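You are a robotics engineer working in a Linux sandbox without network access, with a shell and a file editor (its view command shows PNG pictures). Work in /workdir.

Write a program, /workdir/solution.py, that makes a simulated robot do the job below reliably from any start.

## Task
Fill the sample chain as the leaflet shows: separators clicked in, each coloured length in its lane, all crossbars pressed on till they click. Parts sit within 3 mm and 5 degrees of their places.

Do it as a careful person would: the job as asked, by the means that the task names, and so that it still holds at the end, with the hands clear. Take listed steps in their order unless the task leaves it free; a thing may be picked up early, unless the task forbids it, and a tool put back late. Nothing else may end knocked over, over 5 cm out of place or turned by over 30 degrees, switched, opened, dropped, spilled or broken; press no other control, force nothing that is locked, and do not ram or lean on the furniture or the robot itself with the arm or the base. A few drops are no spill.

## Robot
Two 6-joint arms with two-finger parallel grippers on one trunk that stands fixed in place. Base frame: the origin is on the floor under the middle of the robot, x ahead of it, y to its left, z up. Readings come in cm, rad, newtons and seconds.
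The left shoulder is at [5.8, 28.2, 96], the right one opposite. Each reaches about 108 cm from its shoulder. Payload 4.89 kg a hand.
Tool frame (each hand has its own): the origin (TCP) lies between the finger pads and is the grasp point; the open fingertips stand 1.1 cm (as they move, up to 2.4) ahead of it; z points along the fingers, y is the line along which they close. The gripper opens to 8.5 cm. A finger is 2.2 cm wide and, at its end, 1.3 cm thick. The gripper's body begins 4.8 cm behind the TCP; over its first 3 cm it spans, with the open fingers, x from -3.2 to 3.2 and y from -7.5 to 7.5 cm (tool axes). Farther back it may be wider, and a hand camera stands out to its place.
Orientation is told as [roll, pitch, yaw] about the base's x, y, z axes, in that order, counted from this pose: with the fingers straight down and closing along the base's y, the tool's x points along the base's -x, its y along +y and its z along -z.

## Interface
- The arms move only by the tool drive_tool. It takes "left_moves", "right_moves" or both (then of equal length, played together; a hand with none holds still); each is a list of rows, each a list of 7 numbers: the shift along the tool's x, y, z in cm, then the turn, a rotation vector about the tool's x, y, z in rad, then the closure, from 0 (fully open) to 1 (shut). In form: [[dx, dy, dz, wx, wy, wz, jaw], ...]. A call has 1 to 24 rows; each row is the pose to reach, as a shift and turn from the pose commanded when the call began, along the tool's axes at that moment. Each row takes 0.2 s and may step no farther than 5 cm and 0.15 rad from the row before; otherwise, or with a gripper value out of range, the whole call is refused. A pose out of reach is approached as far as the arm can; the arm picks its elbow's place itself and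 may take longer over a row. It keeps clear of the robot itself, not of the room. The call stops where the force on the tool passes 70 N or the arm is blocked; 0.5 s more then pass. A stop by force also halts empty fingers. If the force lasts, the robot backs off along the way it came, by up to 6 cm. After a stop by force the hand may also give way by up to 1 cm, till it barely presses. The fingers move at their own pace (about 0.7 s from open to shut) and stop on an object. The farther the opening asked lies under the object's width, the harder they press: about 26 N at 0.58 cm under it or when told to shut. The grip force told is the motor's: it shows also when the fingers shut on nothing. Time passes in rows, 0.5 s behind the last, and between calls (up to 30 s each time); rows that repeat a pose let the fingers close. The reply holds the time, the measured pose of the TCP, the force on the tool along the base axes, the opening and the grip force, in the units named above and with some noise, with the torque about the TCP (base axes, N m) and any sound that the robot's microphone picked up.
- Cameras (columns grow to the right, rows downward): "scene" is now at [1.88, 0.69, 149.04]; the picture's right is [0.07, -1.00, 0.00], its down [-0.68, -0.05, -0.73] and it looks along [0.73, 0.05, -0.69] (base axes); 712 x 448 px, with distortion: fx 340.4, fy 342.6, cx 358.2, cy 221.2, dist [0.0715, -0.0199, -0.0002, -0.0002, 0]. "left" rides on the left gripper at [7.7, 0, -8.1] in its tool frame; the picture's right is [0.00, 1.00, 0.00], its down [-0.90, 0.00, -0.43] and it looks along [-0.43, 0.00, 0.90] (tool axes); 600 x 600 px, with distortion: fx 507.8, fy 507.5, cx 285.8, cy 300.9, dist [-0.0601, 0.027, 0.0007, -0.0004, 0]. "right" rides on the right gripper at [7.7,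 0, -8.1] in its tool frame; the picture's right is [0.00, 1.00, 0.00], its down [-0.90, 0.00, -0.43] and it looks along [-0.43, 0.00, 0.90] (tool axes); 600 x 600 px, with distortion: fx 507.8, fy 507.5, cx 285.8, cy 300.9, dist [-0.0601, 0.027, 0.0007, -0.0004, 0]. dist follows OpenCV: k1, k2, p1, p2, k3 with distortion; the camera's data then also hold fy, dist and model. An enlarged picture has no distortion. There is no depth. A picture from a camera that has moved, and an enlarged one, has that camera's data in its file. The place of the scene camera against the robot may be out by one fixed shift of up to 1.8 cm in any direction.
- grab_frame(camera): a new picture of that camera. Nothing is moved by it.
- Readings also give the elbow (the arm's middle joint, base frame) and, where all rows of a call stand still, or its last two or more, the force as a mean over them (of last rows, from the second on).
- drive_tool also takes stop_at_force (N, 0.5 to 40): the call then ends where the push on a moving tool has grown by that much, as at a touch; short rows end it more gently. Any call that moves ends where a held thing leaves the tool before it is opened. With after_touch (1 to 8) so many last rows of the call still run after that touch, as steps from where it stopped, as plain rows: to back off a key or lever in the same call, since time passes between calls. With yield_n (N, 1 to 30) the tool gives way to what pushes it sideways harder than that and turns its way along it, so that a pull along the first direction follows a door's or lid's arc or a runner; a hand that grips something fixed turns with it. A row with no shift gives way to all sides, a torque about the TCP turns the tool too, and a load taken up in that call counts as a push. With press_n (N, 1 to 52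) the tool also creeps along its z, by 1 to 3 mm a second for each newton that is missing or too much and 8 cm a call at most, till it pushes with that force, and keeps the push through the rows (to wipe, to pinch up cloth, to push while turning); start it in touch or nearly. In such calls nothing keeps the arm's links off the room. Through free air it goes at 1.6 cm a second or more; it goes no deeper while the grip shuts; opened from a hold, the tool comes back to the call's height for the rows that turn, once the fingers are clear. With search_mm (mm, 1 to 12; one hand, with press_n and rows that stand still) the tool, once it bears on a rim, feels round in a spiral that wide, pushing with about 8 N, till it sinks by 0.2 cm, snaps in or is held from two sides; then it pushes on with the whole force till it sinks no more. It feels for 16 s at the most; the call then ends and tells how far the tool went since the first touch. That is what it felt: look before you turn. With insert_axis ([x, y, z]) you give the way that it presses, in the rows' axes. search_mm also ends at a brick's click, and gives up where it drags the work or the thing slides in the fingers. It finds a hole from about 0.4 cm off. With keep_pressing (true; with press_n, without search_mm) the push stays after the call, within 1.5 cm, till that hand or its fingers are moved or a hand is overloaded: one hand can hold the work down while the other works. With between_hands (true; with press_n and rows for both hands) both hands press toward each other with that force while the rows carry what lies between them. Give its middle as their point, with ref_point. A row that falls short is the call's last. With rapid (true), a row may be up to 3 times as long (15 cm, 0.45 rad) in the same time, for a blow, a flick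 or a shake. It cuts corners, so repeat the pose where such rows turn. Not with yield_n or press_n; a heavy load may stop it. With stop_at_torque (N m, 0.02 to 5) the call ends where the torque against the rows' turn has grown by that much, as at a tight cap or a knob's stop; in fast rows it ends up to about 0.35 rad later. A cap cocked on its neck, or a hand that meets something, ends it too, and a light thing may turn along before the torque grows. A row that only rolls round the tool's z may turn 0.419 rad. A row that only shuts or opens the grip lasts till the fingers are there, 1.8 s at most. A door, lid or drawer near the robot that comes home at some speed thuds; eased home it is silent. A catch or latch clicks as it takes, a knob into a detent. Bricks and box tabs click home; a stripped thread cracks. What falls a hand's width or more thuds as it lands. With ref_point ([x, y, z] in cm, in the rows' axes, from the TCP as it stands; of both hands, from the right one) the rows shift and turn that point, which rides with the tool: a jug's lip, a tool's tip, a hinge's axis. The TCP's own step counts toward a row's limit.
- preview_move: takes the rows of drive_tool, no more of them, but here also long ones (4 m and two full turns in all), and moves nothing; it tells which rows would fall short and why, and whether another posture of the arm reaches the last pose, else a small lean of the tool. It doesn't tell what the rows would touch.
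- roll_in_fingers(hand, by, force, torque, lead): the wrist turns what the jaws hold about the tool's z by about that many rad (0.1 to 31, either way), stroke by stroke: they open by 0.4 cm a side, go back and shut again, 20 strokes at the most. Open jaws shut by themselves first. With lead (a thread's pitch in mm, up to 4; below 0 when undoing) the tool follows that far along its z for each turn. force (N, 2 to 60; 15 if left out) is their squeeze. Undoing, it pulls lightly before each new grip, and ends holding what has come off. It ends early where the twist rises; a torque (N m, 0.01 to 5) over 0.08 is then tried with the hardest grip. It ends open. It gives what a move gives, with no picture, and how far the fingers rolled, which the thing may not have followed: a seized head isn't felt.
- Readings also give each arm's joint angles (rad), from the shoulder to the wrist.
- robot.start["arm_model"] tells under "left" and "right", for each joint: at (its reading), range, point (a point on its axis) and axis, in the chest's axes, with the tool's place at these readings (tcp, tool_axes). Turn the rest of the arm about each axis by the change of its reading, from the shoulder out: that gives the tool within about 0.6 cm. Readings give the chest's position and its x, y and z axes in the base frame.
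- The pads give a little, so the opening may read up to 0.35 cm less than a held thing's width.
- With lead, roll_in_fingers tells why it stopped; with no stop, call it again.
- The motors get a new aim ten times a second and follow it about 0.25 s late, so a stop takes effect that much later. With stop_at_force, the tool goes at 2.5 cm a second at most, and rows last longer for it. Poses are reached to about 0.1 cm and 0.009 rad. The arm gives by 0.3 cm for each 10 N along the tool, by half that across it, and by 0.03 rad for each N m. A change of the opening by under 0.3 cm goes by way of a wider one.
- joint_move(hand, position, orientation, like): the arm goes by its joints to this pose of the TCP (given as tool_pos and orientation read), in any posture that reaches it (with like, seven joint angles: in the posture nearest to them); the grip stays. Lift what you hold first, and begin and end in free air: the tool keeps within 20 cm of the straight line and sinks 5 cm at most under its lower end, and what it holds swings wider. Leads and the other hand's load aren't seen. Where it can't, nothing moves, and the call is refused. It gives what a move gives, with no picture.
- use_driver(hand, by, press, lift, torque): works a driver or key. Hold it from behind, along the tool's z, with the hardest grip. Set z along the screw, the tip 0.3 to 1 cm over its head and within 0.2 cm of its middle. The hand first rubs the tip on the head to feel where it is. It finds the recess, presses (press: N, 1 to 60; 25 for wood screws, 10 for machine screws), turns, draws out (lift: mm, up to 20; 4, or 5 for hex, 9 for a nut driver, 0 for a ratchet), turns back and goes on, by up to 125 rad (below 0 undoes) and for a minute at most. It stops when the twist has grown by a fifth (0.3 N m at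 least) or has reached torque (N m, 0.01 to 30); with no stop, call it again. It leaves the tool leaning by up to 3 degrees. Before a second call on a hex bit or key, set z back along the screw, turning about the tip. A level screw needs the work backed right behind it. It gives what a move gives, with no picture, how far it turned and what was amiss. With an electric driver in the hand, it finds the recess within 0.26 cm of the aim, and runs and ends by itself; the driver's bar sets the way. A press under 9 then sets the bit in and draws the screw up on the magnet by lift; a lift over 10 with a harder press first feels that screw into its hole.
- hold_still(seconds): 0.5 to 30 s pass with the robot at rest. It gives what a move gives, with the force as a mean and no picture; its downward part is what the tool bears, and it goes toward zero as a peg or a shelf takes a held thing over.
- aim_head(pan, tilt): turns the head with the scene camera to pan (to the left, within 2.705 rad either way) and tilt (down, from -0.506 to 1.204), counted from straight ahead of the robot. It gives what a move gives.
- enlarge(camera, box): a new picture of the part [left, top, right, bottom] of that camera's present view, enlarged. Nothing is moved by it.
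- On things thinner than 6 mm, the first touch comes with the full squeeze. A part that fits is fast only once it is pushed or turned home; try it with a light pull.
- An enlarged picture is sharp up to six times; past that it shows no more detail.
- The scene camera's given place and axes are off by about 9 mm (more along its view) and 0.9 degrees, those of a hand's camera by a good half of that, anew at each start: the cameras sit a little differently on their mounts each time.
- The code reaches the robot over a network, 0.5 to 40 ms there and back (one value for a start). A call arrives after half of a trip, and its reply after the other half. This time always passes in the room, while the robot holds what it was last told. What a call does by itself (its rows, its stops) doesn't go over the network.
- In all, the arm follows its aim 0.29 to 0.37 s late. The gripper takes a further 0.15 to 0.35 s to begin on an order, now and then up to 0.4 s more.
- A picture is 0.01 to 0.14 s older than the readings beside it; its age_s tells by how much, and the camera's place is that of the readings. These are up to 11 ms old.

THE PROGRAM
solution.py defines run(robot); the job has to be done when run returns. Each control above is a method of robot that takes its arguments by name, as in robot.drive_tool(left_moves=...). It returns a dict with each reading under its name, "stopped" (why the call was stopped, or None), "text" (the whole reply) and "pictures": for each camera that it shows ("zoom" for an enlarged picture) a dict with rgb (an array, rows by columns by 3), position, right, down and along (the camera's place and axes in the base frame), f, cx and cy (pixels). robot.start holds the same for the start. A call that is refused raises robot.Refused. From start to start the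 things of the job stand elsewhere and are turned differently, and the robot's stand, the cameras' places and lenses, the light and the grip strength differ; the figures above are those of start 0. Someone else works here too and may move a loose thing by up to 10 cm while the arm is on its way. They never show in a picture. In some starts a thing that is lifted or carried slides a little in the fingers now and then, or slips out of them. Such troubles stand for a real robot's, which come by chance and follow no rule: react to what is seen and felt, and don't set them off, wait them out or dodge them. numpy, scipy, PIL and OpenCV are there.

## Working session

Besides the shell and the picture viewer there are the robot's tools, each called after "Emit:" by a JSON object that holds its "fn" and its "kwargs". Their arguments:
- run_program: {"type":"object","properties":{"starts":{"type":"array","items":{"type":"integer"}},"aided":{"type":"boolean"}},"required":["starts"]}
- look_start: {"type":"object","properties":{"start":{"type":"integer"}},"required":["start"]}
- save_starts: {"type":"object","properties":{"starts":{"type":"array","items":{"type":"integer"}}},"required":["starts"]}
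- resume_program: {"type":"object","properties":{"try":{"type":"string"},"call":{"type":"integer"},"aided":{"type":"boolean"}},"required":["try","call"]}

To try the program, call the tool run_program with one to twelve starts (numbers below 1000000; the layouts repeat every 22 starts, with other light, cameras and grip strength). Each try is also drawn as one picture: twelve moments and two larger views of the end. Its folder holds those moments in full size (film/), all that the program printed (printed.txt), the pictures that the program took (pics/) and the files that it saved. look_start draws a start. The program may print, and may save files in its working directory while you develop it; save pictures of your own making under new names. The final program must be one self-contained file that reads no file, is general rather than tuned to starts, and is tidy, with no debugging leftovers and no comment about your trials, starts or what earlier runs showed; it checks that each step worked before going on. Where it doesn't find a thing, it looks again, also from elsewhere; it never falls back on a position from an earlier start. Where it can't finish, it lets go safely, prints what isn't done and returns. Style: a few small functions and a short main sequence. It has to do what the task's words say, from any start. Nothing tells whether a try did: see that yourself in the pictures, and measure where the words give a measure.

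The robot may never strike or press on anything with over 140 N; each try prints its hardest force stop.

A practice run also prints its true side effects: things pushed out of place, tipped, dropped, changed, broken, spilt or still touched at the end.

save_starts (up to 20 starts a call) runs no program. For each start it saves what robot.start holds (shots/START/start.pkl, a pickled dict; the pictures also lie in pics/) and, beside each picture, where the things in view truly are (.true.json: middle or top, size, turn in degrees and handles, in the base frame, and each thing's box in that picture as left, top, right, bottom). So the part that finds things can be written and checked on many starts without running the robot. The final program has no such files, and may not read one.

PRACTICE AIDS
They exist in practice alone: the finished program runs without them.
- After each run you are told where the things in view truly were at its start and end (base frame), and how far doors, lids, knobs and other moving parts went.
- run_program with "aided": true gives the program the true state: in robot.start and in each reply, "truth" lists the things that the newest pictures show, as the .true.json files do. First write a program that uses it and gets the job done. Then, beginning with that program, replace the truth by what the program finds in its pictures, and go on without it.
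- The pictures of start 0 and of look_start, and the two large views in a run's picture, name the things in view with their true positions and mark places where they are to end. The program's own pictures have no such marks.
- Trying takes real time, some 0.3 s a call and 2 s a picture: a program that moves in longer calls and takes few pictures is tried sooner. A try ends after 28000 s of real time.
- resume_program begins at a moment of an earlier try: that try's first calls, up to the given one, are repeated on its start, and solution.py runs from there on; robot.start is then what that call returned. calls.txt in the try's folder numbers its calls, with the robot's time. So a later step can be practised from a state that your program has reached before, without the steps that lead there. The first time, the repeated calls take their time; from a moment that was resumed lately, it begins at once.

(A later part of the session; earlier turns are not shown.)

```bash
cd /workdir; cat dev/dbg.py dev/e14.py dev/rec.py dev/mk.py
```

```text
# ======================================================= dev only
import pickle, builtins, time as _time, traceback, resource, os
cv2.setNumThreads(1)
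np.set_printoptions(precision=2, suppress=True, linewidth=200)
_log=open('log.txt','w'); _T0=_time.time(); _S={'n':0,'rec':[],'robot':None,'bench':None}
def print(*a): builtins.print(*a,file=_log,flush=True)
def ps(at):
    return '(%.2f %.2f %.2f | yaw %.0f xz %.2f yz %.2f zz %.2f)'%(*at[:3,3],np.degrees(np.arctan2(at[1,0],at[0,0])),at[2,0],at[2,1],at[2,2])
class _Robot:
    def __init__(s,r): s.r=r; s.start=r.start; s.Refused=r.Refused; s.truth=None
    def __getattr__(s,k):
        def call(**kw):
            _S['n']+=1; out=getattr(s.r,k)(**kw); s.last=out
            if out.get('truth'): s.truth=out['truth']
            return out
        return call
def _truth(thing,eye):
    T=_S['robot'].truth
    if not T: return ''
    key={'rack':'cable rest','tray':'crossbar stand','stand':'separator stand'}.get(thing.kind.name,thing.kind.name.split()[0])
    c=[t for t in T if (t['name']==key or (thing.kind.round and key in t['name']))]
    if not c: return ' T:none'
    mid=apply(thing.at,np.array([thing.kind.shape[:,0].min(0),thing.kind.shape[:,1].max(0)]).mean(0))
    P=[apply(inverse(eye.chain),t['centre'])*[1,1,0]+Z*(t['centre'][2]-74) for t in c]
    k=int(np.argmin([np.linalg.norm(p-mid) for p in P]))
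    return ' T:err %s yaw %s tilt %s'%(mid-P[k],c[k]['yaw'],c[k]['tilt'])
def _vrec(v): return dict(n=v.n,name=v.eye.name,chain=v.eye.chain,mount=v.eye.mount,tint=v.tint,own=[(o.at,o.kind.shape[1,0,1]*2) for o in v.own])
def _trec(ts): return [(t.kind.name,t.at.copy()) for t in ts]
def _wrap(owner,name,after=None,before=None):
    g=globals(); f=getattr(owner,name) if owner else g[name]
    def w(*a,**k):
        pre=before(*a,**k) if before else None
        t=_time.process_time(); r=f(*a,**k)
        if after: after(r,pre,_time.process_time()-t,*a,**k)
        return r
    setattr(owner,name,w) if owner else g.__setitem__(name,w)
def _pic(v,pre,dt,eye,*a,**k): v.n=_S['n']; v.tint=eye.tint.copy()
_wrap(Eye,'picture',_pic)
def _drv(r,pre,dt,arm,poses,**o):
    st=arm.readings
    if r or st['heard'] or 'press_n' in o or _S.get('trace'):
        print('   #%d t%.0f %s'%(_S['n'],st['time'],arm.name[0]),{k:v for k,v in o.items() if k!='insert_axis'},'at',arm.pose[:3,3],'load',(arm.pose@arm.load.at)[:3,3] if arm.load else None,'F',arm.reading('wrist_force'),'w',arm.reading('grip_width'),st['heard'],(r or '')[:110])
_wrap(Arm,'drive',_drv)
def _grip(arm,kind,at,_f=Arm.grip):
    try: _f(arm,kind,at)
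    finally: print('   #%d grip w %.2f tool %s held %s'%(_S['n'],arm.reading('grip_width'),arm.pose[:3,3],(inverse(arm.pose)@at)[:3,3]))
Arm.grip=_grip
def _meas(r,pre,dt,thing,views,others):
    print(' #%d measure %s %s sup %.2f %s moved %.2f %.1fs'%(_S['n'],views[0].eye.name[0],thing.kind.name,r[0],ps(r[1]),np.linalg.norm(r[1][:3,3]-thing.place),dt)+_truth(Thing(thing.kind,r[1]),views[0].eye))
    _S['rec'].append(dict(what='measure',n=_S['n'],thing=_trec([thing])[0],views=[_vrec(v) for v in views],others=_trec(others),result=r,truth=_S['robot'].truth))
_wrap(None,'measure',_meas)
import sys as _sys
def _fit(r,pre,dt,thing,views,freedom,reach=1.0,others=()):
    who=_sys._getframe(2).f_code.co_name
    if who in('pick','gauge','check_sockets'):
        print('  #%d %s fit %s sup %.2f step %s'%(_S['n'],who,thing.kind.name,r,step_of(inverse(pre)@thing.at))+_truth(thing,views[0].eye))
        _S['rec'].append(dict(what=who,n=_S['n'],thing=(thing.kind.name,pre),views=[_vrec(v) for v in views],others=_trec(others),result=(r,thing.at.copy()),truth=_S['robot'].truth))
_wrap(None,'fit',_fit,lambda thing,*a,**k:thing.at.copy())
def _pick(bench,thing,plan):
    print(' #%d PICK %s %s cost %.2f open %.1f toolz %s held %s -> %s'%(_S['n'],plan.arm.name,thing.kind.name,plan.cost,plan.opening,plan.tool[:3,2],plan.held[:3,3],ps(plan.goal)),'from',ps(thing.at),'tooly',plan.tool[:3,1])
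_wrap(None,'pick',None,_pick)
_wrap(None,'drag',None,lambda bench,thing,plan:print(' #%d DRAG %s %s at %s by %s'%(_S['n'],plan.arm.name,thing.kind.name,ps(plan.tool),plan.goal[:3,3]-plan.tool[:3,3])))
for _n in('hand_over','put_down','put_anywhere','let_go'): _wrap(None,_n,None,lambda *a,_n=_n:print(' #%d %s'%(_S['n'],_n)))
def _state(bench):
    return dict(n=_S['n'],cal={e.name:(e.chain,e.mount,e.tint) for e in [bench.head]+[a.eye for a in bench.arms]},told=bench.head_told,loose=_trec(bench.loose),seated=_trec(bench.seated),opening=[a.opening for a in bench.arms])
def _adv(bench):
    kind,seat=bench.empty_seats()[0]
    print('#%d t%.0f real %.0f cpu %.0f rss %.0f ADVANCE %s %s seated %d'%(_S['n'],bench.arms[0].readings['time'],_time.time()-_T0,_time.process_time(),resource.getrusage(0).ru_maxrss/1e3,kind.name,seat[:3,3],len(bench.seated)))
    _S['fails']=sum(l.startswith('Trying') for l in open('log.txt'))
    if _S['fails']>_S.get('maxfail',6): raise RuntimeError('too many failures (dev)')
    if resource.getrusage(0).ru_maxrss>420e3: raise RuntimeError('memory (dev)')
    if _time.time()-_T0>_S.get('maxreal',5400): raise RuntimeError('real time (dev)')
    _S['rec'].append(dict(what='state',**_state(bench))); _save()
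_wrap(None,'advance',None,_adv)
_wrap(None,'calibrate',lambda r,p,dt,arm:print('#%d calibrated'%_S['n'],arm.name,ps(arm.eye.chain),step_of(arm.eye.mount),arm.eye.tint,'%.1fs'%dt))
def _find(bench,kind,views):
    print('#%d find %s x%d'%(_S['n'],kind.name,bench.missing(kind)))
    _S['rec'].append(dict(what='find',n=_S['n'],kind=kind.name,views=[_vrec(v) for v in views],others=_trec(bench.others())))
_wrap(Bench,'find',None,_find)
def _locate(kind,views,*a,_f=locate,**k):
    loud=_sys._getframe(1).f_code.co_name=='find'
    def gen():
        for s,at in _f(kind,views,*a,**k):
            if loud: print('  candidate %.2f %s'%(s,ps(at)))
            yield s,at
    return gen()
locate=_locate
_wrap(Bench,'__init__',lambda r,p,dt,b,robot:_S.update(bench=b))
def _save(): pickle.dump(_S['rec'],open('rec.pkl','wb'))
KINDS={k.name:k for k in(*LANES,STAND,TRAY,RACK,BAR,SEPARATOR,CHAIN,PLATE,BACKDROP)}
_run=run
def run(robot):
    r=_S['robot']=_Robot(robot)
    try: globals().get('experiment',_run)(r)
    except Exception: print(traceback.format_exc()); builtins.print(traceback.format_exc()[-600:])
    finally:
        _save(); b=_S['bench']; print('END #%d real %.0f cpu %.0f rss %.0f'%(_S['n'],_time.time()-_T0,_time.process_time(),resource.getrusage(0).ru_maxrss/1e3))
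        if b: pickle.dump(_state(b),open('end.pkl','wb'))
        builtins.print('seated',len(b.seated) if b else None,'calls',_S['n'],'retries',[l.strip()[14:] for l in open('log.txt') if l.startswith('Trying') and 'forced' not in l][:6])

# ---- experiment: truth-seeded separator finder; forced drops on the way in some starts
RNG=np.random.default_rng()
START=int(os.getcwd().split('start')[-1]); FORCED=START%22 in (6,16,4,9,1,7)
_click=click_in; DROPPED=set()
def click_in(bench,arm,seat):
    if FORCED and arm.load.kind is SEPARATOR and id(seat) not in DROPPED:
        DROPPED.add(id(seat))
        _,goal=placing(arm,arm.load,seat@EITHER_WAY,Relief(bench.others()),-0.2); tool=goal@inverse(arm.load.at)
        if RNG.random()<0.2:
            arm.go(tool); arm.move(lifted(tool,RNG.uniform(1.2,3)),pace=0.5); how='above slot'; arm.load=None; arm.set_fingers(3.0)
        else:
            start=arm.raised(arm.pose); way=[start]+[arm.raised(p) for p in arm.path(start,arm.raised(tool),3.6)]; way+=way[-1:]*3
            k=int(RNG.integers(0,len(way)-3)); back=inverse(arm.pose); how='row %d of %d'%(k,len(way)-3); arm.load=None; arm.opening=3.0
            arm.readings.update(arm.robot.drive_tool(**{arm.name+'_moves':[[*step_of(back@p).tolist(),1.0 if i<k else 0.65] for i,p in enumerate(way[:k+3][:24])]}))
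        print(' #%d forced drop %s at'%(_S['n'],how),arm.pose[:3,3]); _S['maxfail']=_S.get('maxfail',6)+1
        raise Failed('forced drop')
    return _click(bench,arm,seat)
def loose_truth(eye,known):
    T=[(apply(inverse(eye.chain),t['centre'])*[1,1,0]+Z*(t['centre'][2]-74),t) for t in _S['robot'].truth if t['name']=='separator']
    return [(c,t) for c,t in T if all(np.linalg.norm(apply(k.at,-1.6*Z)-c)>0.7 for k in known if k.kind is SEPARATOR)]
def measure_separator(near,views,others):
    L=[(c,t) for c,t in loose_truth(views[0].eye,others) if np.linalg.norm(c-apply(near,-1.6*Z))<4.5]
    if not L: return 0.0,near
    c,t=min(L,key=lambda p:np.linalg.norm(p[0]-apply(near,-1.6*Z))); yaw=np.radians(t['yaw']); G=[]
    for a,r in lattice(yaw+np.arange(24)*np.pi/12,[0,-.3,.3,-.7,.7,np.pi/2]):
        g=slide(c)@spin(Z,a)@spin(Y,np.radians(t['tilt']))@spin(Z,r)@slide(Z,1.6)
        if (abs(g[2,1])>.8 and t['tilt']>30 and c[2]>1) or (abs(g[2,1])<.8 and abs(np.sin(np.arctan2(g[1,1],g[0,1])-yaw))<.14): G.append(g)
    s,at=best_fit(SEPARATOR,G,views,TUMBLED/3,others,0.35)
    if t['tilt']<3: at=slide(at[:3,3])@spin(Z,np.arctan2(at[1,0],at[0,0]))
    s2,at2=grounded(Thing(SEPARATOR,at),s,views,others)
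    print('   seeds %d free %.2f'%(len(G),s),ps(at))
    _S['rec'].append(dict(what='lost',n=_S['n'],thing=('separator',at2),free=(s,at),support=s2,views=[_vrec(v) for v in views],others=_trec(others),truth=_S['robot'].truth))
    return max(s2,.46),at2
def seeded(bench,near):
    over=[bench.overview([-14,36],ys) for ys in ((-27,27),(16,66))]; T=_S['robot'].truth
    arm=bench.use(bench.nearest(near)); top=arm.look_at(near*[1,1,0],-Z,42,Relief(bench.others()),30); eye=top.eye
    _S['rec'].append(dict(what='search',n=_S['n'],near=near,views=[_vrec(v) for v in [top]+over],others=_trec(bench.others()),truth=_S['robot'].truth))
    L=loose_truth(eye,bench.others())
    if not L: bench.overview([-14,36],(-40,40)); L=loose_truth(eye,bench.others())
    for c,t in L[:bench.missing(SEPARATOR)]:
        print(' #%d LOST at'%_S['n'],c,t['yaw'],t['tilt'],'from',near)
        th=Thing(SEPARATOR,slide(c+RNG.normal(0,.4,3)*[1,1,0]+1.6*Z))
        if bench.inspect(th): th.measured=True; bench.loose.append(th)
_stock=Bench.take_stock
def _st(bench,near=None):
    _stock(bench,near)
    if near is not None and bench.missing(SEPARATOR)>0: seeded(bench,near)
Bench.take_stock=_st
_advance=advance
def advance(bench):
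    if FORCED and len(bench.seated)>=6: raise RuntimeError('separators done (dev)')
    return _advance(bench)
_S['maxreal']=4200
# offline access to the records of a dev run
import pickle,glob,json,time,sys,os
exec(compile(''.join(open(f).read() for f in sorted(glob.glob('/workdir/src/*.py')) if 'z_main' not in f),'src','exec'))
np.set_printoptions(precision=2, suppress=True, linewidth=190)
KINDS={k.name:k for k in globals().values() if isinstance(k,Kind)}|{k.name:k for k in LANES}
class E_(Eye):
    def __init__(s,n,c,m,t): s.name,s.chain,s.mount,s.tint=n,c,m,t
def ps(at): return '(%.2f %.2f %.2f | yaw %.0f xz %.2f yz %.2f zz %.2f)'%(*at[:3,3],np.degrees(np.arctan2(at[1,0],at[0,0])),at[2,0],at[2,1],at[2,2])
class Run:
    def __init__(s,name):
        s.name=name; s.dir=f'/workdir/runs/{name}'; s.rec=pickle.load(open(s.dir+'/rec.pkl','rb'))
        calls=[int(l.split()[0]) for l in open(s.dir+'/calls.txt') if 'enlarge' in l]
        files=sorted(glob.glob(s.dir+'/pics/*_zoom.png'),key=lambda f:int(os.path.basename(f).split('_')[0]))
        s.file=dict(zip(calls,files)); s.ok=len(calls)==len(files)
    def of(s,what,name=None): return [r for r in s.rec if r['what']==what and (name is None or name in (r['thing'][0] if 'thing' in r else r.get('kind','')))]
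    def view(s,v):
        f=s.file[v['n']]; d=json.load(open(f[:-3]+'json')); d['rgb']=cv2.imread(f)[:,:,::-1].copy()
        w=View(d,E_(v['name'],v['chain'],v['mount'],v['tint']),[Thing(hand(round(o-1.3,1)),at) for at,o in v['own']]); w.rgb=d['rgb']; w.n=v['n']; return w
    def views(s,r): return [s.view(v) for v in r['views']]
def things(l): return [Thing(KINDS[n],at) for n,at in l]
def runs(n): return [Run(os.path.basename(d)) for d in sorted(glob.glob('/workdir/runs/%03d_start*'%n),key=lambda d:int(d.split('start')[1])) if os.path.exists(d+'/rec.pkl')]
def tplace(t,eye): return apply(inverse(eye.chain),t['centre'])*[1,1,0]+Z*(t['centre'][2]-74)
def middle(thing): return apply(thing.at,np.array([thing.kind.shape[:,0].min(0),thing.kind.shape[:,1].max(0)]).mean(0))
def terr(thing,truth,eye):
    key={'rack':'cable rest','tray':'crossbar stand','stand':'separator stand'}.get(thing.kind.name,thing.kind.name.split()[0])
    c=[t for t in truth or [] if (t['name']==key or (thing.kind.round and key in t['name']))]
    if not c: return np.full(3,99.),None
    t=min(c,key=lambda t:np.linalg.norm(tplace(t,eye)-middle(thing))); return middle(thing)-tplace(t,eye),t
def sheet(ims,cols,size=None,out='/workdir/tmp/v.png'):
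    ims=[np.uint8(np.clip(i*255,0,255)) if i.dtype!=np.uint8 else i for i in ims]
    if size: ims=[cv2.resize(i,None,fx=size/i.shape[1],fy=size/i.shape[1],interpolation=cv2.INTER_AREA if size<i.shape[1] else cv2.INTER_CUBIC) for i in ims]
    h=max(i.shape[0] for i in ims); w=max(i.shape[1] for i in ims); W=np.zeros((h*((len(ims)+cols-1)//cols),w*cols,3),np.uint8)
    for k,i in enumerate(ims): W[k//cols*h:k//cols*h+i.shape[0],k%cols*w:k%cols*w+i.shape[1]]=i if i.ndim==3 else i[...,None]
    cv2.imwrite(out,W[:,:,::-1])
def lab(im,t,s=.5):
    im=im.copy(); cv2.putText(im,t,(3,int(26*s)),0,s,(255,0,0),1 if s<.6 else 2); return im
def draw(v,ts,im=None,col=(255,0,255)):
    im=v.rgb.copy() if im is None else im
    for t in ts:
        p,_,_=outline(t.kind,apply(inverse(t.at),v.pose[:3,3]))
        for u in v.project(apply(t.at,p)):
            if abs(u).max()<5000: cv2.circle(im,tuple(int(round(c*8)) for c in u),6,col,-1,cv2.LINE_AA,3)
    return im
def crop(v,p,cm,size=200,im=None):
    im=v.rgb if im is None else im; u=v.project(np.array([p]))[0]; h=cm*float(v.scale(p))/2; k=size/(2*h)
    return cv2.warpAffine(im,np.array([[k,0,-(u[0]-h)*k],[0,k,-(u[1]-h)*k]]),(size,size),flags=cv2.INTER_CUBIC)
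import sys,glob,re
# mk.py clean | mk.py [exp.py [run ncall]]
src=''.join(open(f).read() for f in sorted(glob.glob('/workdir/src/*.py')))
if sys.argv[1:2]!=['clean']:
    src+=open('/workdir/dev/dbg.py').read()
    if len(sys.argv)>2:
        import pickle,json,numpy as np
        run,n=sys.argv[2],int(sys.argv[3])
        st=[r for r in pickle.load(open(f'/workdir/runs/{run}/rec.pkl','rb')) if r['what']=='state' and r['n']==n][-1]
        lens={c:json.load(open(f'/workdir/runs/{run}/pics/000_{c}.json')) for c in('left','right','scene')}
        import base64
        src+=f'''
import base64
ST=pickle.loads(base64.b64decode({base64.b64encode(pickle.dumps(st))!r}))
LENS={lens!r}
def resumed(robot):
    robot.start=dict(robot.start); robot.start.update(robot.hold_still(seconds=0.5))
    robot.start['pictures']={{c:dict(l,rgb=np.zeros((448,712,3) if c=='scene' else (600,600,3),np.uint8)) for c,l in LENS.items()}}
    b=Bench(robot); _S['n']+=ST['n']
    for e in [b.head]+[a.eye for a in b.arms]: e.chain,e.mount,e.tint=ST['cal'][e.name]
    for a,o in zip(b.arms,ST['opening']): a.opening=o
    b.head_told=ST['told']; b.loose,b.seated=([Thing(KINDS[n],at) for n,at in ST[k]] for k in('loose','seated'))
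    for t in b.seated: t.at=min((s for k,s in SEATS if k is t.kind),key=lambda s:abs(s-t.at).sum())
    return b
'''
    if len(sys.argv)>1: src+=open(sys.argv[1]).read()
open('/workdir/solution.py','w').write(src); compile(src,'solution.py','exec'); print(len(src.splitlines()),'lines')
```

```bash
cd /workdir; for s in 8 18 14 19 3 6 16 4 9 1 7; do echo "$s: $(tail -1 runs/018_start$s/log.txt)"; done; tail -40 runs/018_start3/log.txt | cut -c1-260
```

```text
8: END #496 real 910 cpu 104 rss 234
18: END #483 real 867 cpu 100 rss 233
14: END #533 real 989 cpu 110 rss 237
19: END #547 real 1017 cpu 109 rss 234
3: END #627 real 1140 cpu 138 rss 234
6: END #598 real 1951 cpu 529 rss 231
16: END #592 real 2097 cpu 619 rss 238
4: END #491 real 924 cpu 106 rss 237
9: END #614 real 2285 cpu 688 rss 236
1: END #584 real 1823 cpu 458 rss 230
7: END #756 real 1529 cpu 209 rss 234
#603 t1203 real 1061 cpu 109 rss 234 ADVANCE crossbar [  0.  -11.2   5. ] seated 14
Trying again: no crossbar could be found or reached.
 #603 let_go
#607 t1213 real 1070 cpu 112 rss 234 ADVANCE crossbar [  0.  -11.2   5. ] seated 14
Trying again: no crossbar could be found or reached.
 #607 let_go
#611 t1222 real 1078 cpu 116 rss 234 ADVANCE crossbar [  0.  -11.2   5. ] seated 14
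Trying again: no crossbar could be found or reached.
 #611 let_go
#615 t1232 real 1094 cpu 121 rss 234 ADVANCE crossbar [  0.  -11.2   5. ] seated 14
Trying again: no crossbar could be found or reached.
 #615 let_go
#619 t1242 real 1111 cpu 126 rss 234 ADVANCE crossbar [  0.  -11.2   5. ] seated 14
Trying again: no crossbar could be found or reached.
 #619 let_go
#623 t1253 real 1122 cpu 132 rss 234 ADVANCE crossbar [  0.  -11.2   5. ] seated 14
Trying again: no crossbar could be found or reached.
 #623 let_go
#627 t1264 real 1140 cpu 138 rss 234 ADVANCE crossbar [  0.  -11.2   5. ] seated 14
Traceback (most recent call last):
  File "solution.py", line 1451, in run
    try: globals().get('experiment',_run)(r)
         ~~~~~~~~~~~~~~~~~~~~~~~~~~~~~~~~^^^
  File "solution.py", line 1348, in run
    fill(bench)
    ~~~~^^^^^^^
  File "solution.py", line 1331, in fill
    advance(bench)
    ~~~~~~~^^^^^^^
  File "solution.py", line 1509, in advance
    return _advance(bench)
  File "solution.py", line 1389, in w
    pre=before(*a,**k) if before else None
        ~~~~~~^^^^^^^^
  File "solution.py", line 1427, in _adv
    if _S['fails']>_S.get('maxfail',6): raise RuntimeError('too many failures (dev)')
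                                        ^^^^^^^^^^^^^^^^^^^^^^^^^^^^^^^^^^^^^^^^^^^^^
RuntimeError: too many failures (dev)

END #627 real 1140 cpu 138 rss 234
```

```bash
cd /workdir; for s in 6 16 4 9 1 7 19; do echo "=== $s"; grep -E "LOST|forced drop|Trying|PICK .* separator|DRAG|Stopped|Error" runs/018_start$s/log.txt | cut -c1-230 | head -42; done | cut -c1-200 | head -150
```

```text
=== 6
 #165 PICK right separator cost 0.24 open 3.6 toolz [ 0.19  0.06 -0.98] held [-0.08  0.    1.  ] -> (2.60 -5.60 4.30 | yaw 0 xz 0.00 yz 0.00 zz 1.00) from (1.83 22.61 3.90 | yaw 18 xz -0.00 yz -0.00 z
 #177 forced drop above slot at [ 2.39 -5.57  7.33]
Trying again: forced drop.
 #188 LOST at [ 2.8  -5.99  1.9 ] -83.0 94 from [ 2.39 -5.57  7.33]
 #195 PICK left separator cost 2.32 open 3.6 toolz [ 0.14  0.02 -0.99] held [-2.78  0.    2.98] -> (7.00 38.00 0.35 | yaw 90 xz -1.00 yz 0.00 zz -0.00) from (4.32 -5.84 1.79 | yaw -173 xz -1.00 yz 0.0
 #211 PICK right separator cost 0.54 open 3.6 toolz [ 0.19  0.06 -0.98] held [-0.08  0.    1.  ] -> (2.60 -5.60 4.30 | yaw 0 xz 0.00 yz 0.00 zz 1.00) from (0.14 27.95 3.90 | yaw 18 xz -0.00 yz -0.00 z
 #229 PICK left separator cost 0.42 open 3.6 toolz [ 0.19  0.06 -0.98] held [-0.08  0.    1.  ] -> (0.00 -5.60 4.30 | yaw 0 xz 0.00 yz 0.00 zz 1.00) from (8.71 30.68 3.90 | yaw 18 xz -0.00 yz -0.00 zz
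 #240 forced drop row 11 of 12 at [-0.1  -5.62 10.52]
Trying again: forced drop.
 #251 LOST at [0.18 3.4  2.6 ] 91.0 180 from [-0.1  -5.62 10.52]
 #258 DRAG right separator at (-0.07 3.33 6.62 | yaw 180 xz 0.00 yz 0.00 zz -1.00) by [3.6 0.  0. ]
 #272 DRAG right separator at (2.57 2.74 4.03 | yaw 180 xz 0.00 yz 0.00 zz -1.00) by [-3.6  0.   0. ]
 #289 DRAG right separator at (-1.09 2.80 4.03 | yaw 180 xz 0.00 yz 0.00 zz -1.00) by [3.6 0.  0. ]
 #309 DRAG right separator at (0.55 2.94 4.03 | yaw 180 xz 0.00 yz 0.00 zz -1.00) by [-3.6  0.   0. ]
 #326 DRAG right separator at (-0.02 2.75 4.03 | yaw 180 xz 0.00 yz 0.00 zz -1.00) by [2.8 0.  0. ]
 #342 DRAG right separator at (1.01 2.68 4.03 | yaw 180 xz 0.00 yz 0.00 zz -1.00) by [-3.6  0.   0. ]
 #359 DRAG right separator at (1.55 2.61 4.03 | yaw 180 xz 0.00 yz 0.00 zz -1.00) by [-3.6  0.   0. ]
 #373 DRAG right separator at (-2.66 2.66 4.03 | yaw 180 xz 0.00 yz 0.00 zz -1.00) by [3.6 0.  0. ]
 #387 DRAG right separator at (0.42 2.89 4.03 | yaw 180 xz 0.00 yz 0.00 zz -1.00) by [-3.6  0.   0. ]
 #401 DRAG right separator at (0.03 2.95 4.03 | yaw 180 xz 0.00 yz 0.00 zz -1.00) by [-3.6  0.   0. ]
 #415 DRAG right separator at (1.56 2.66 4.03 | yaw 180 xz 0.00 yz 0.00 zz -1.00) by [-3.6  0.   0. ]
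 #432 DRAG right separator at (-3.24 2.95 4.03 | yaw 180 xz 0.00 yz 0.00 zz -1.00) by [3.6 0.  0. ]
 #449 DRAG right separator at (-1.48 2.95 4.03 | yaw 180 xz 0.00 yz 0.00 zz -1.00) by [3.6 0.  0. ]
 #466 DRAG right separator at (1.56 2.81 4.03 | yaw 180 xz 0.00 yz 0.00 zz -1.00) by [-3.6  0.   0. ]
 #483 DRAG right separator at (-2.63 2.73 4.03 | yaw 180 xz 0.00 yz 0.00 zz -1.00) by [3.6 0.  0. ]
 #497 DRAG right separator at (-1.15 2.83 4.03 | yaw 180 xz 0.00 yz 0.00 zz -1.00) by [3.6 0.  0. ]
 #514 DRAG right separator at (0.00 2.71 4.03 | yaw 180 xz 0.00 yz 0.00 zz -1.00) by [-3.6  0.   0. ]
 #531 DRAG right separator at (-1.13 2.66 4.03 | yaw 180 xz 0.00 yz 0.00 zz -1.00) by [2.8 0.  0. ]
 #547 DRAG right separator at (2.83 2.61 4.03 | yaw 180 xz 0.00 yz 0.00 zz -1.00) by [-3.6  0.   0. ]
 #564 DRAG right separator at (-1.49 2.72 4.03 | yaw 180 xz 0.00 yz 0.00 zz -1.00) by [3.6 0.  0. ]
 #578 DRAG right separator at (-0.01 2.71 4.03 | yaw 180 xz 0.00 yz 0.00 zz -1.00) by [-3.6  0.   0. ]
Stopped: the work gets no further.
=== 16
 #173 PICK left separator cost 0.01 open 3.6 toolz [-0.  0. -1.] held [-0.   0.   0.8] -> (2.60 -5.60 4.30 | yaw 0 xz 0.00 yz 0.00 zz 1.00) from (2.02 31.08 3.90 | yaw 8 xz 0.00 yz 0.00 zz 1.00) tooly
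 #184 forced drop row 0 of 12 at [ 2.06 24.27 10.62]
Trying again: forced drop.
 #193 LOST at [ 4.08 37.41  0.7 ] -79.0 108 from [ 2.06 24.27 10.62]
 #201 PICK left separator cost 0.01 open 3.6 toolz [-0.  0. -1.] held [-0.   0.   0.8] -> (2.60 -5.60 4.30 | yaw 0 xz 0.00 yz 0.00 zz 1.00) from (-2.43 30.43 3.90 | yaw 8 xz 0.00 yz 0.00 zz 1.00) tool
 #215 PICK left separator cost 0.01 open 3.6 toolz [-0.  0. -1.] held [-0.   0.   0.8] -> (0.00 -5.60 4.30 | yaw 0 xz 0.00 yz 0.00 zz 1.00) from (-6.89 29.78 3.90 | yaw 8 xz 0.00 yz 0.00 zz 1.00) tool
 #225 forced drop row 4 of 12 at [-3.1  10.53 10.49]
Trying again: forced drop.
 #235 LOST at [-5.41 23.77  1.6 ] 97.0 180 from [-3.1  10.53 10.49]
 #243 PICK left separator cost 0.01 open 3.6 toolz [-0.  0. -1.] held [-0.   0.   0.8] -> (0.00 -5.60 4.30 | yaw 0 xz 0.00 yz 0.00 zz 1.00) from (-7.69 35.33 3.90 | yaw 8 xz 0.00 yz 0.00 zz 1.00) tool
 #258 PICK left separator cost 0.01 open 3.6 toolz [-0.  0. -1.] held [-0.   0.   0.8] -> (-2.60 -5.60 4.30 | yaw 0 xz 0.00 yz 0.00 zz 1.00) from (-3.24 35.97 3.90 | yaw 8 xz 0.00 yz 0.00 zz 1.00) too
 #268 forced drop row 12 of 13 at [-2.74 -5.6  10.4 ]
Trying again: forced drop.
 #279 LOST at [-3.73 -4.06  1.7 ] 179.0 108 from [-2.74 -5.6  10.4 ]
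 #286 DRAG right separator at (-3.39 -3.83 4.39 | yaw 180 xz 0.00 yz 0.00 zz -1.00) by [0.  3.6 0. ]
 #300 DRAG right separator at (-3.46 -4.86 4.39 | yaw 180 xz 0.00 yz 0.00 zz -1.00) by [0.  3.6 0. ]
 #314 DRAG right separator at (-3.48 -3.60 4.39 | yaw 180 xz 0.00 yz 0.00 zz -1.00) by [0.  3.6 0. ]
 #328 DRAG right separator at (-3.47 -3.60 4.39 | yaw 180 xz 0.00 yz 0.00 zz -1.00) by [0.  3.6 0. ]
 #342 DRAG right separator at (-3.15 -2.64 4.39 | yaw 180 xz 0.00 yz 0.00 zz -1.00) by [0.  3.6 0. ]
 #356 DRAG right separator at (-3.48 -5.07 4.39 | yaw 180 xz 0.00 yz 0.00 zz -1.00) by [0.  3.6 0. ]
 #370 DRAG right separator at (-3.48 -2.60 4.26 | yaw 180 xz 0.00 yz 0.00 zz -1.00) by [ 1.4  -2.42  0.  ]
 #383 DRAG right separator at (-2.44 -3.51 4.26 | yaw 180 xz 0.00 yz 0.00 zz -1.00) by [-0.  -2.8  0. ]
 #398 DRAG right separator at (-3.62 -2.56 4.26 | yaw 180 xz 0.00 yz 0.00 zz -1.00) by [-0.  -2.8  0. ]
 #414 DRAG right separator at (-2.46 -2.29 4.26 | yaw 180 xz 0.00 yz 0.00 zz -1.00) by [-0.  -2.8  0. ]
 #427 DRAG right separator at (-2.49 -3.43 4.26 | yaw 180 xz 0.00 yz 0.00 zz -1.00) by [-0.  -2.8  0. ]
 #440 DRAG right separator at (-3.50 -3.77 4.26 | yaw 180 xz 0.00 yz 0.00 zz -1.00) by [-0.  -2.8  0. ]
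 #453 DRAG right separator at (-3.54 -2.60 4.26 | yaw 180 xz 0.00 yz 0.00 zz -1.00) by [ 1.4  -2.42  0.  ]
 #466 DRAG right separator at (-2.48 -2.30 4.26 | yaw 180 xz 0.00 yz 0.00 zz -1.00) by [-0.  -2.8  0. ]
 #479 DRAG right separator at (-3.44 -3.80 4.26 | yaw 180 xz 0.00 yz 0.00 zz -1.00) by [ 1.4  -2.42  0.  ]
 #492 DRAG right separator at (-2.36 -3.35 4.26 | yaw 180 xz 0.00 yz 0.00 zz -1.00) by [-0.  -2.8  0. ]
 #505 DRAG right separator at (-3.58 -2.52 4.21 | yaw 180 xz 0.00 yz 0.00 zz -1.00) by [-0.  -2.8  0. ]
 #518 DRAG right separator at (-2.44 -3.51 4.26 | yaw 180 xz 0.00 yz 0.00 zz -1.00) by [-0.  -2.8  0. ]
 #531 DRAG right separator at (-2.46 -2.31 4.26 | yaw 180 xz 0.00 yz 0.00 zz -1.00) by [-0.  -2.8  0. ]
 #544 DRAG right separator at (-2.48 -4.41 4.26 | yaw 180 xz 0.00 yz 0.00 zz -1.00) by [-0.  -2.8  0. ]
 #560 PICK left separator cost 2.47 open 4.6 toolz [ 0.    0.13 -0.99] held [1.   1.6  2.13] -> (3.00 22.00 0.35 | yaw -0 xz -1.00 yz 0.00 zz -0.00) from (-3.80 -4.07 1.77 | yaw -90 xz -1.00 yz -0.00 
Trying again: the fingers missed the separator.
 #578 LOST at [-3.74 -4.66  1.8 ] 179.0 98 from [-2.58 -5.66  4.78]
Stopped: the work gets no further.
=== 4
 #199 PICK left separator cost 0.01 open 3.6 toolz [-0.  0. -1.] held [-0.   0.   0.8] -> (2.60 -5.60 4.30 | yaw 0 xz 0.00 yz 0.00 zz 1.00) from (3.23 31.21 3.90 | yaw 3 xz -0.00 yz 0.00 zz 1.00) tool
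 #209 forced drop row 0 of 12 at [ 3.11 24.52 10.54]
Trying again: forced drop.
 #236 LOST at [ 9.44 24.41  0.3 ] -1.0 94 from [ 3.11 24.52 10.54]
 #244 PICK left separator cost 0.01 open 3.6 toolz [-0. -0. -1.] held [-0.   0.   0.8] -> (2.60 -5.60 4.30 | yaw 0 xz 0.00 yz 0.00 zz 1.00) from (-1.27 30.96 3.90 | yaw 3 xz -0.00 yz -0.00 zz 1.00) to
 #261 PICK left separator cost 0.01 open 3.6 toolz [-0. -0. -1.] held [-0.   0.   0.8] -> (0.00 -5.60 4.30 | yaw 0 xz 0.00 yz 0.00 zz 1.00) from (-5.76 30.70 3.90 | yaw 3 xz -0.00 yz -0.00 zz 1.00) to
 #271 forced drop row 2 of 12 at [-3.53 17.41 10.55]
Trying again: forced drop.
 #290 LOST at [-4.76 24.04  1.6 ] -89.0 51 from [-3.53 17.41 10.55]
 #298 PICK left separator cost 0.01 open 3.6 toolz [-0. -0. -1.] held [-0.   0.   0.8] -> (0.00 -5.60 4.30 | yaw 0 xz 0.00 yz 0.00 zz 1.00) from (2.89 36.82 3.90 | yaw 3 xz -0.00 yz -0.00 zz 1.00) too
 #312 PICK left separator cost 0.01 open 3.6 toolz [-0. -0. -1.] held [-0.   0.   0.8] -> (-2.60 -5.60 4.30 | yaw 0 xz 0.00 yz 0.00 zz 1.00) from (-1.60 36.55 3.90 | yaw 3 xz -0.00 yz -0.00 zz 1.00) t
 #324 forced drop above slot at [-2.43 -5.37  6.73]
Trying again: forced drop.
 #335 LOST at [-2.59 -5.66  3.  ] -90.0 14 from [-2.43 -5.37  6.73]
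 #342 PICK right separator cost 0.20 open 3.6 toolz [-0.01  0.25 -0.97] held [-0.   0.   0.8] -> (-2.60 -5.60 4.30 | yaw 0 xz 0.00 yz 0.00 zz 1.00) from (-2.60 -6.09 4.72 | yaw -0 xz -0.01 yz 0.25 zz 
Trying again: the separator has been moved.
 #356 LOST at [-2.59 -5.66  3.  ] -90.0 14 from [-2.7  -7.43 10.42]
 #363 PICK right separator cost 0.18 open 3.6 toolz [ 0.01  0.24 -0.97] held [ 0.  -0.   0.8] -> (-2.60 -5.60 4.30 | yaw 180 xz 0.00 yz 0.00 zz 1.00) from (-2.60 -6.08 4.72 | yaw -180 xz -0.01 yz -0.2
Trying again: the separator has been moved.
 #376 LOST at [-2.59 -5.66  3.  ] -90.0 14 from [-2.69 -7.37 10.32]
 #383 PICK right separator cost 0.20 open 3.6 toolz [-0.01  0.25 -0.97] held [-0.   0.   0.8] -> (-2.60 -5.60 4.30 | yaw 0 xz 0.00 yz 0.00 zz 1.00) from (-2.57 -6.09 4.67 | yaw 0 xz -0.01 yz 0.25 zz 0
Trying again: the separator has been moved.
 #397 LOST at [-2.59 -5.66  3.  ] -90.0 14 from [-2.49 -7.44 10.38]
 #404 PICK right separator cost 0.19 open 3.6 toolz [ 0.    0.24 -0.97] held [-0.   0.   0.8] -> (-2.60 -5.60 4.30 | yaw 0 xz 0.00 yz 0.00 zz 1.00) from (-2.59 -6.10 4.70 | yaw 0 xz 0.00 yz 0.24 zz 0.
Trying again: the separator has been moved.
 #418 LOST at [-2.59 -5.66  3.  ] -90.0 14 from [-2.62 -7.6  10.26]
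 #425 PICK right separator cost 0.21 open 3.6 toolz [-0.01  0.26 -0.97] held [-0.   0.   0.8] -> (-2.60 -5.60 4.30 | yaw 0 xz 0.00 yz 0.00 zz 1.00) from (-2.58 -6.10 4.67 | yaw 0 xz -0.01 yz 0.26 zz 0
Trying again: the separator has been moved.
 #438 LOST at [-2.59 -5.66  3.  ] -90.0 14 from [-2.55 -7.52 10.37]
 #448 PICK right separator cost 0.19 open 3.6 toolz [ 0.    0.24 -0.97] held [-0.   0.   0.8] -> (-2.60 -5.60 4.30 | yaw 0 xz 0.00 yz 0.00 zz 1.00) from (-2.59 -6.12 4.66 | yaw 0 xz 0.00 yz 0.24 zz 0.
Trying again: the separator has been moved.
 #464 LOST at [-2.59 -5.66  3.  ] -90.0 14 from [-2.52 -7.35 10.24]
 #471 PICK right separator cost 0.19 open 3.6 toolz [-0.    0.25 -0.97] held [-0.   0.   0.8] -> (-2.60 -5.60 4.30 | yaw 0 xz 0.00 yz 0.00 zz 1.00) from (-2.59 -6.09 4.73 | yaw 0 xz -0.00 yz 0.25 zz 0
Trying again: the separator has been moved.
 #484 LOST at [-2.59 -5.66  3.  ] -90.0 14 from [-2.45 -7.49 10.33]
    if _S['fails']>_S.get('maxfail',6): raise RuntimeError('too many failures (dev)')
RuntimeError: too many failures (dev)
=== 9
 #148 PICK left separator cost 0.01 open 3.6 toolz [-0.  0. -1.] held [-0.   0.   0.8] -> (2.60 -5.60 4.30 | yaw 0 xz 0.00 yz 0.00 zz 1.00) from (-4.02 21.96 3.90 | yaw 5 xz -0.00 yz 0.00 zz 1.00) too
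 #159 forced drop row 7 of 9 at [ 2.47 -5.41 10.44]
Trying again: forced drop.
 #171 LOST at [ -0.08 -13.51   1.6 ] -179.0 78 from [ 2.47 -5.41 10.44]
 #181 PICK left separator cost 1.97 open 3.6 toolz [-0.  0. -1.] held [0.36 0.   2.34] -> (13.00 -12.00 0.35 | yaw -0 xz -1.00 yz 0.00 zz -0.00) from (-0.04 -11.94 1.88 | yaw 91 xz -0.98 yz 0.00 zz 0.
Trying again: the separator slipped out.
 #207 LOST at [19.63 -9.73  0.3 ] 47.0 94 from [ 12.9  -11.92   9.06]
 #214 PICK left separator cost 0.01 open 3.6 toolz [-0.  0. -1.] held [-0.   0.   0.8] -> (2.60 -5.60 4.30 | yaw 0 xz 0.00 yz 0.00 zz 1.00) from (0.46 22.38 3.90 | yaw 5 xz -0.00 yz 0.00 zz 1.00) tool
 #233 PICK left separator cost 0.01 open 3.6 toolz [-0.  0. -1.] held [-0.   0.   0.8] -> (0.00 -5.60 4.30 | yaw 0 xz 0.00 yz 0.00 zz 1.00) from (4.94 22.80 3.90 | yaw 5 xz -0.00 yz 0.00 zz 1.00) tool
 #242 forced drop row 7 of 10 at [ 0.05 -5.4  10.31]
Trying again: forced drop.
 #254 LOST at [1.17 0.9  3.2 ] -90.0 0 from [ 0.05 -5.4  10.31]
 #262 PICK left separator cost 0.01 open 3.6 toolz [ 0.  0. -1.] held [ 0.  -0.   0.8] -> (0.00 -5.60 4.30 | yaw 180 xz 0.00 yz 0.00 zz 1.00) from (1.19 0.89 4.91 | yaw -180 xz 0.00 yz 0.00 zz 1.00) t
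 #279 PICK left separator cost 0.01 open 3.6 toolz [-0.  0. -1.] held [-0.   0.   0.8] -> (-2.60 -5.60 4.30 | yaw 0 xz 0.00 yz 0.00 zz 1.00) from (4.42 28.38 3.90 | yaw 5 xz -0.00 yz 0.00 zz 1.00) too
 #289 forced drop row 10 of 11 at [-2.66 -5.38 10.75]
Trying again: forced drop.
 #298 LOST at [ 0.91 -8.5   1.5 ] -108.0 80 from [-2.66 -5.38 10.75]
 #305 DRAG left separator at (0.95 -8.56 4.03 | yaw 180 xz 0.00 yz 0.00 zz -1.00) by [-3.6  0.   0. ]
 #319 DRAG left separator at (-0.64 -8.42 4.26 | yaw 180 xz -0.34 yz 0.00 zz -0.94) by [2.8 0.  0. ]
 #332 DRAG left separator at (-0.11 -8.47 4.03 | yaw 180 xz 0.00 yz 0.00 zz -1.00) by [3.6 0.  0. ]
 #346 DRAG left separator at (-0.11 -8.43 4.03 | yaw 180 xz 0.00 yz 0.00 zz -1.00) by [3.6 0.  0. ]
 #360 DRAG right separator at (-0.36 -9.64 4.23 | yaw -150 xz 0.00 yz 0.00 zz -1.00) by [-1.04  0.6   0.  ]
 #380 DRAG left separator at (-1.96 -8.26 4.03 | yaw 180 xz 0.00 yz 0.00 zz -1.00) by [3.6 0.  0. ]
 #394 DRAG left separator at (1.73 -8.38 4.26 | yaw 180 xz -0.34 yz 0.00 zz -0.94) by [-3.6  0.   0. ]
 #408 DRAG left separator at (-1.79 -8.50 4.03 | yaw 180 xz 0.00 yz 0.00 zz -1.00) by [3.6 0.  0. ]
 #422 DRAG left separator at (1.65 -8.53 4.03 | yaw 180 xz 0.00 yz 0.00 zz -1.00) by [-3.6  0.   0. ]
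 #435 DRAG left separator at (-0.81 -8.53 4.03 | yaw 180 xz 0.00 yz 0.00 zz -1.00) by [-2.8  0.   0. ]
 #448 DRAG left separator at (-1.96 -8.55 4.03 | yaw 180 xz 0.00 yz 0.00 zz -1.00) by [3.6 0.  0. ]
 #462 DRAG left separator at (1.78 -8.52 4.26 | yaw 180 xz -0.34 yz 0.00 zz -0.94) by [-3.6  0.   0. ]
 #476 DRAG left separator at (-1.92 -8.51 4.03 | yaw 180 xz 0.00 yz 0.00 zz -1.00) by [3.6 0.  0. ]
 #490 DRAG left separator at (0.90 -8.48 4.03 | yaw 180 xz 0.00 yz 0.00 zz -1.00) by [-3.6  0.   0. ]
 #506 DRAG right separator at (-1.00 -8.19 4.03 | yaw -90 xz 0.00 yz 0.00 zz -1.00) by [2. 0. 0.]
 #524 DRAG left separator at (1.70 -8.37 4.26 | yaw 180 xz 0.34 yz 0.00 zz -0.94) by [-3.6  0.   0. ]
 #538 DRAG left separator at (-1.92 -8.30 4.26 | yaw 180 xz 0.34 yz 0.00 zz -0.94) by [3.6 0.  0. ]
 #552 DRAG left separator at (-0.64 -8.51 4.26 | yaw 180 xz -0.34 yz 0.00 zz -0.94) by [2.8 0.  0. ]
 #566 DRAG left separator at (-0.93 -8.60 4.26 | yaw 180 xz -0.34 yz 0.00 zz -0.94) by [3.6 0.  0. ]
 #580 DRAG left separator at (-1.80 -8.63 4.18 | yaw 180 xz -0.64 yz 0.00 zz -0.76) by [3.6 0.  0. ]
 #594 DRAG left separator at (-1.81 -8.60 4.18 | yaw 180 xz -0.64 yz 0.00 zz -0.76) by [3.6 0.  0. ]
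Stopped: the work gets no further.
```

```bash
cd /workdir; for s in 1 7 19; do echo "=== $s"; grep -E "LOST|forced drop|Trying|Stopped|Error" runs/018_start$s/log.txt | cut -c1-130 | head -30; done; grep -h "grip w" runs/018_start*/log.txt | head -12; echo; grep -n -A12 "#335 LOST" runs/018_start4/log.txt | cut -c1-220; grep -n -E "DRAG|measure" runs/018_start3/log.txt | tail -12 | cut -c1-200
```

```text
=== 1
 #146 forced drop row 5 of 13 at [ 8.18 11.46 10.69]
Trying again: forced drop.
 #157 LOST at [ 9.02 17.86  0.8 ] -89.0 67 from [ 8.18 11.46 10.69]
 #192 forced drop above slot at [-0.12 -5.64  7.22]
Trying again: forced drop.
 #203 LOST at [-0.   -3.14  2.2 ] 91.0 96 from [-0.12 -5.64  7.22]
 #263 forced drop row 7 of 12 at [ 0.6   0.64 10.53]
Trying again: forced drop.
 #274 LOST at [1.99 8.26 1.6 ] -128.0 94 from [ 0.6   0.64 10.53]
Trying again: the fingers missed the separator.
 #321 LOST at [0.22 8.46 1.3 ] -112.0 94 from [1.09 7.93 4.28]
Stopped: the work gets no further.
=== 7
 #157 forced drop row 11 of 14 at [ 2.71 -5.64 10.68]
Trying again: forced drop.
 #168 LOST at [ 4.4  18.36  2.  ] -78.0 90 from [ 2.71 -5.64 10.68]
 #218 forced drop row 1 of 12 at [-2.55 22.73 10.27]
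Trying again: forced drop.
 #236 LOST at [-5.73 35.84  0.7 ] 34.0 108 from [-2.55 22.73 10.27]
 #244 LOST at [10.93 -0.53  1.1 ] 92.0 92 from [-2.55 22.73 10.27]
 #279 forced drop row 1 of 12 at [ 1.69 21.17 10.85]
Trying again: forced drop.
 #289 LOST at [ 1.29 25.66  0.6 ] 47.0 79 from [ 1.69 21.17 10.85]
 #353 forced drop row 10 of 15 at [ 1.77  7.95 10.65]
Trying again: forced drop.
 #362 LOST at [-0.18  6.15  1.8 ] -172.0 90 from [ 1.77  7.95 10.65]
Trying again: the separator slipped out.
 #389 LOST at [2.32 9.46 1.7 ] 16.0 76 from [-1.22  5.98  9.11]
Trying again: the fingers missed the separator.
 #415 LOST at [2.72 9.26 1.6 ] 9.0 77 from [ 1.75 10.41  4.49]
 #535 forced drop row 7 of 15 at [ 0.28 11.52 10.61]
Trying again: forced drop.
 #545 LOST at [ 2.81 14.66  1.3 ] 58.0 94 from [ 0.28 11.52 10.61]
Trying again: the separator has been moved.
 #632 LOST at [-5.73 35.84  0.7 ] 34.0 108 from [-6.86 37.53  8.39]
Trying again: the separator has been moved.
 #661 LOST at [-5.73 35.84  0.7 ] 34.0 108 from [-6.88 37.62  8.55]
Trying again: the separator has been moved.
 #690 LOST at [-5.73 35.84  0.7 ] 34.0 108 from [-6.85 37.51  8.58]
Trying again: the separator has been moved.
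 #719 LOST at [-5.73 35.84  0.7 ] 34.0 108 from [-6.85 37.44  8.45]
Trying again: the separator has been moved.
 #748 LOST at [-5.73 35.84  0.7 ] 34.0 108 from [-6.87 37.47  8.51]
=== 19
Trying again: the separator slipped out.
 #230 LOST at [ 0.32 17.16  2.6 ] -75.0 0 from [ 0.17  5.67 10.51]
   #144 grip w 1.99 tool [15.97 35.41  4.77] held [-0.1   0.01  0.87]
   #171 grip w 2.01 tool [11.98 33.49  4.6 ] held [-0.02 -0.05  0.7 ]
   #188 grip w 2.00 tool [ 7.91 31.5   4.74] held [-0.04 -0.11  0.84]
   #222 grip w 0.69 tool [-0.25 -2.12  4.34] held [1.88 0.09 1.29]
   #244 grip w 2.00 tool [-1.36 21.78  3.95] held [-0.04 -0.02  0.7 ]
   #261 grip w 2.04 tool [14.68 28.43  4.76] held [0.14 0.07 0.86]
   #309 grip w 0.00 tool [1.09 7.93 4.28] held [-0.17  1.6   2.67]
   #149 grip w 2.00 tool [ 9.77 35.81  4.61] held [0.01 0.09 0.71]
   #166 grip w 1.98 tool [ 5.72 33.82  4.75] held [-0.    0.05  0.84]
   #181 grip w 2.00 tool [ 1.66 31.81  4.68] held [-0.02  0.04  0.77]
   #197 grip w 2.01 tool [12.23 30.85  4.72] held [ 0.01 -0.    0.82]
   #214 grip w 1.99 tool [ 8.24 28.89  4.71] held [0.07 0.01 0.8 ]

129: #335 LOST at [-2.59 -5.66  3.  ] -90.0 14 from [-2.43 -5.37  6.73]
130-   seeds 12 free 0.76 (-2.60 -6.09 4.72 | yaw -0 xz -0.01 yz 0.25 zz 0.97)
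131- #342 measure r separator sup 0.76 (-2.60 -6.09 4.72 | yaw -0 xz -0.01 yz 0.25 zz 0.97) moved 0.13 2.4s T:err [-0.02 -0.04  0.17] yaw -90.0 tilt 14
132-#342 t706 real 664 cpu 81 rss 236 ADVANCE separator [-2.6 -5.6  4.3] seated 2
133- #342 PICK right separator cost 0.20 open 3.6 toolz [-0.01  0.25 -0.97] held [-0.   0.   0.8] -> (-2.60 -5.60 4.30 | yaw 0 xz 0.00 yz 0.00 zz 1.00) from (-2.60 -6.09 4.72 | yaw -0 xz -0.01 yz 0.25 zz 0.97) tooly [0.0
134-  #344 pick fit separator sup 0.00 step [-0.01 -0.03  0.01  0.   -0.   -0.  ] T:err [-0.03 -0.07  0.17] yaw -90.0 tilt 14
135-Trying again: the separator has been moved.
136- #344 let_go
137- #356 LOST at [-2.59 -5.66  3.  ] -90.0 14 from [-2.7  -7.43 10.42]
138-   seeds 12 free 0.68 (-2.60 -6.08 4.72 | yaw -180 xz -0.01 yz -0.24 zz 0.97)
139- #363 measure r separator sup 0.68 (-2.60 -6.08 4.72 | yaw -180 xz -0.01 yz -0.24 zz 0.97) moved 0.49 2.3s T:err [ 0.01 -0.04  0.17] yaw -90.0 tilt 14
140-#363 t740 real 697 cpu 85 rss 236 ADVANCE separator [-2.6 -5.6  4.3] seated 2
141- #363 PICK right separator cost 0.18 open 3.6 toolz [ 0.01  0.24 -0.97] held [ 0.  -0.   0.8] -> (-2.60 -5.60 4.30 | yaw 180 xz 0.00 yz 0.00 zz 1.00) from (-2.60 -6.08 4.72 | yaw -180 xz -0.01 yz -0.24 zz 0.97) tooly
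114: #335 measure l orange length sup 1.00 (-3.72 -0.01 2.38 | yaw 90 xz -0.00 yz 0.00 zz 1.00) moved 0.18 2.2s T:err [ 0.02 -0.06 -0.02] yaw -90.0 tilt 23
116: #335 DRAG right orange length at (-3.29 -8.40 5.57 | yaw 180 xz 0.00 yz 0.00 zz -1.00) by [-0.36  0.01  0.  ]
119: #354 measure l orange length sup 0.97 (-4.07 -0.10 2.38 | yaw 90 xz -0.00 yz 0.00 zz 1.00) moved 0.14 2.2s T:err [-0.03 -0.05 -0.02] yaw -90.0 tilt 0
121: #354 DRAG left orange length at (-3.62 8.35 5.57 | yaw 180 xz 0.00 yz 0.00 zz -1.00) by [0.35 0.1  0.  ]
124: #369 measure r orange length sup 1.00 (-3.67 -0.13 2.38 | yaw 90 xz 0.00 yz -0.00 zz 1.00) moved 0.12 2.4s T:err [-0.02  0.06 -0.02] yaw -90.0 tilt 23
126: #369 DRAG right orange length at (-3.21 -8.46 5.57 | yaw 180 xz 0.00 yz 0.00 zz -1.00) by [-0.46  0.13  0.  ]
129: #385 measure l orange length sup 1.00 (-4.08 -0.01 2.38 | yaw 90 xz -0.00 yz 0.00 zz 1.00) moved 0.10 2.3s T:err [-0.04 -0.06 -0.02] yaw -90.0 tilt 0
131: #385 DRAG left orange length at (-3.62 8.39 5.57 | yaw 180 xz 0.00 yz 0.00 zz -1.00) by [0.35 0.01 0.  ]
134: #398 measure l orange length sup 0.91 (-4.03 -0.09 2.38 | yaw 90 xz -0.00 yz -0.00 zz 1.00) moved 0.27 3.4s T:err [ 0.01 -0.04 -0.02] yaw -90.0 tilt 0
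176: #545 measure l crossbar sup 0.92 (-4.93 -23.95 -0.01 | yaw 180 xz 0.00 yz 0.00 zz -1.00) moved 0.92 4.1s T:err [ 0.03 -0.09  0.04] yaw -90.0 tilt 180
187: #581 DRAG right crossbar at (26.64 -15.84 3.81 | yaw -150 xz -0.64 yz 0.00 zz -0.76) by [3.6 0.  0. ]
194: #603 measure r crossbar sup 0.79 (29.07 -15.67 1.27 | yaw 93 xz 0.00 yz -0.00 zz 1.00) moved 0.18 2.3s T:err [0.03 0.05 0.02] yaw 3.0 tilt 0
```

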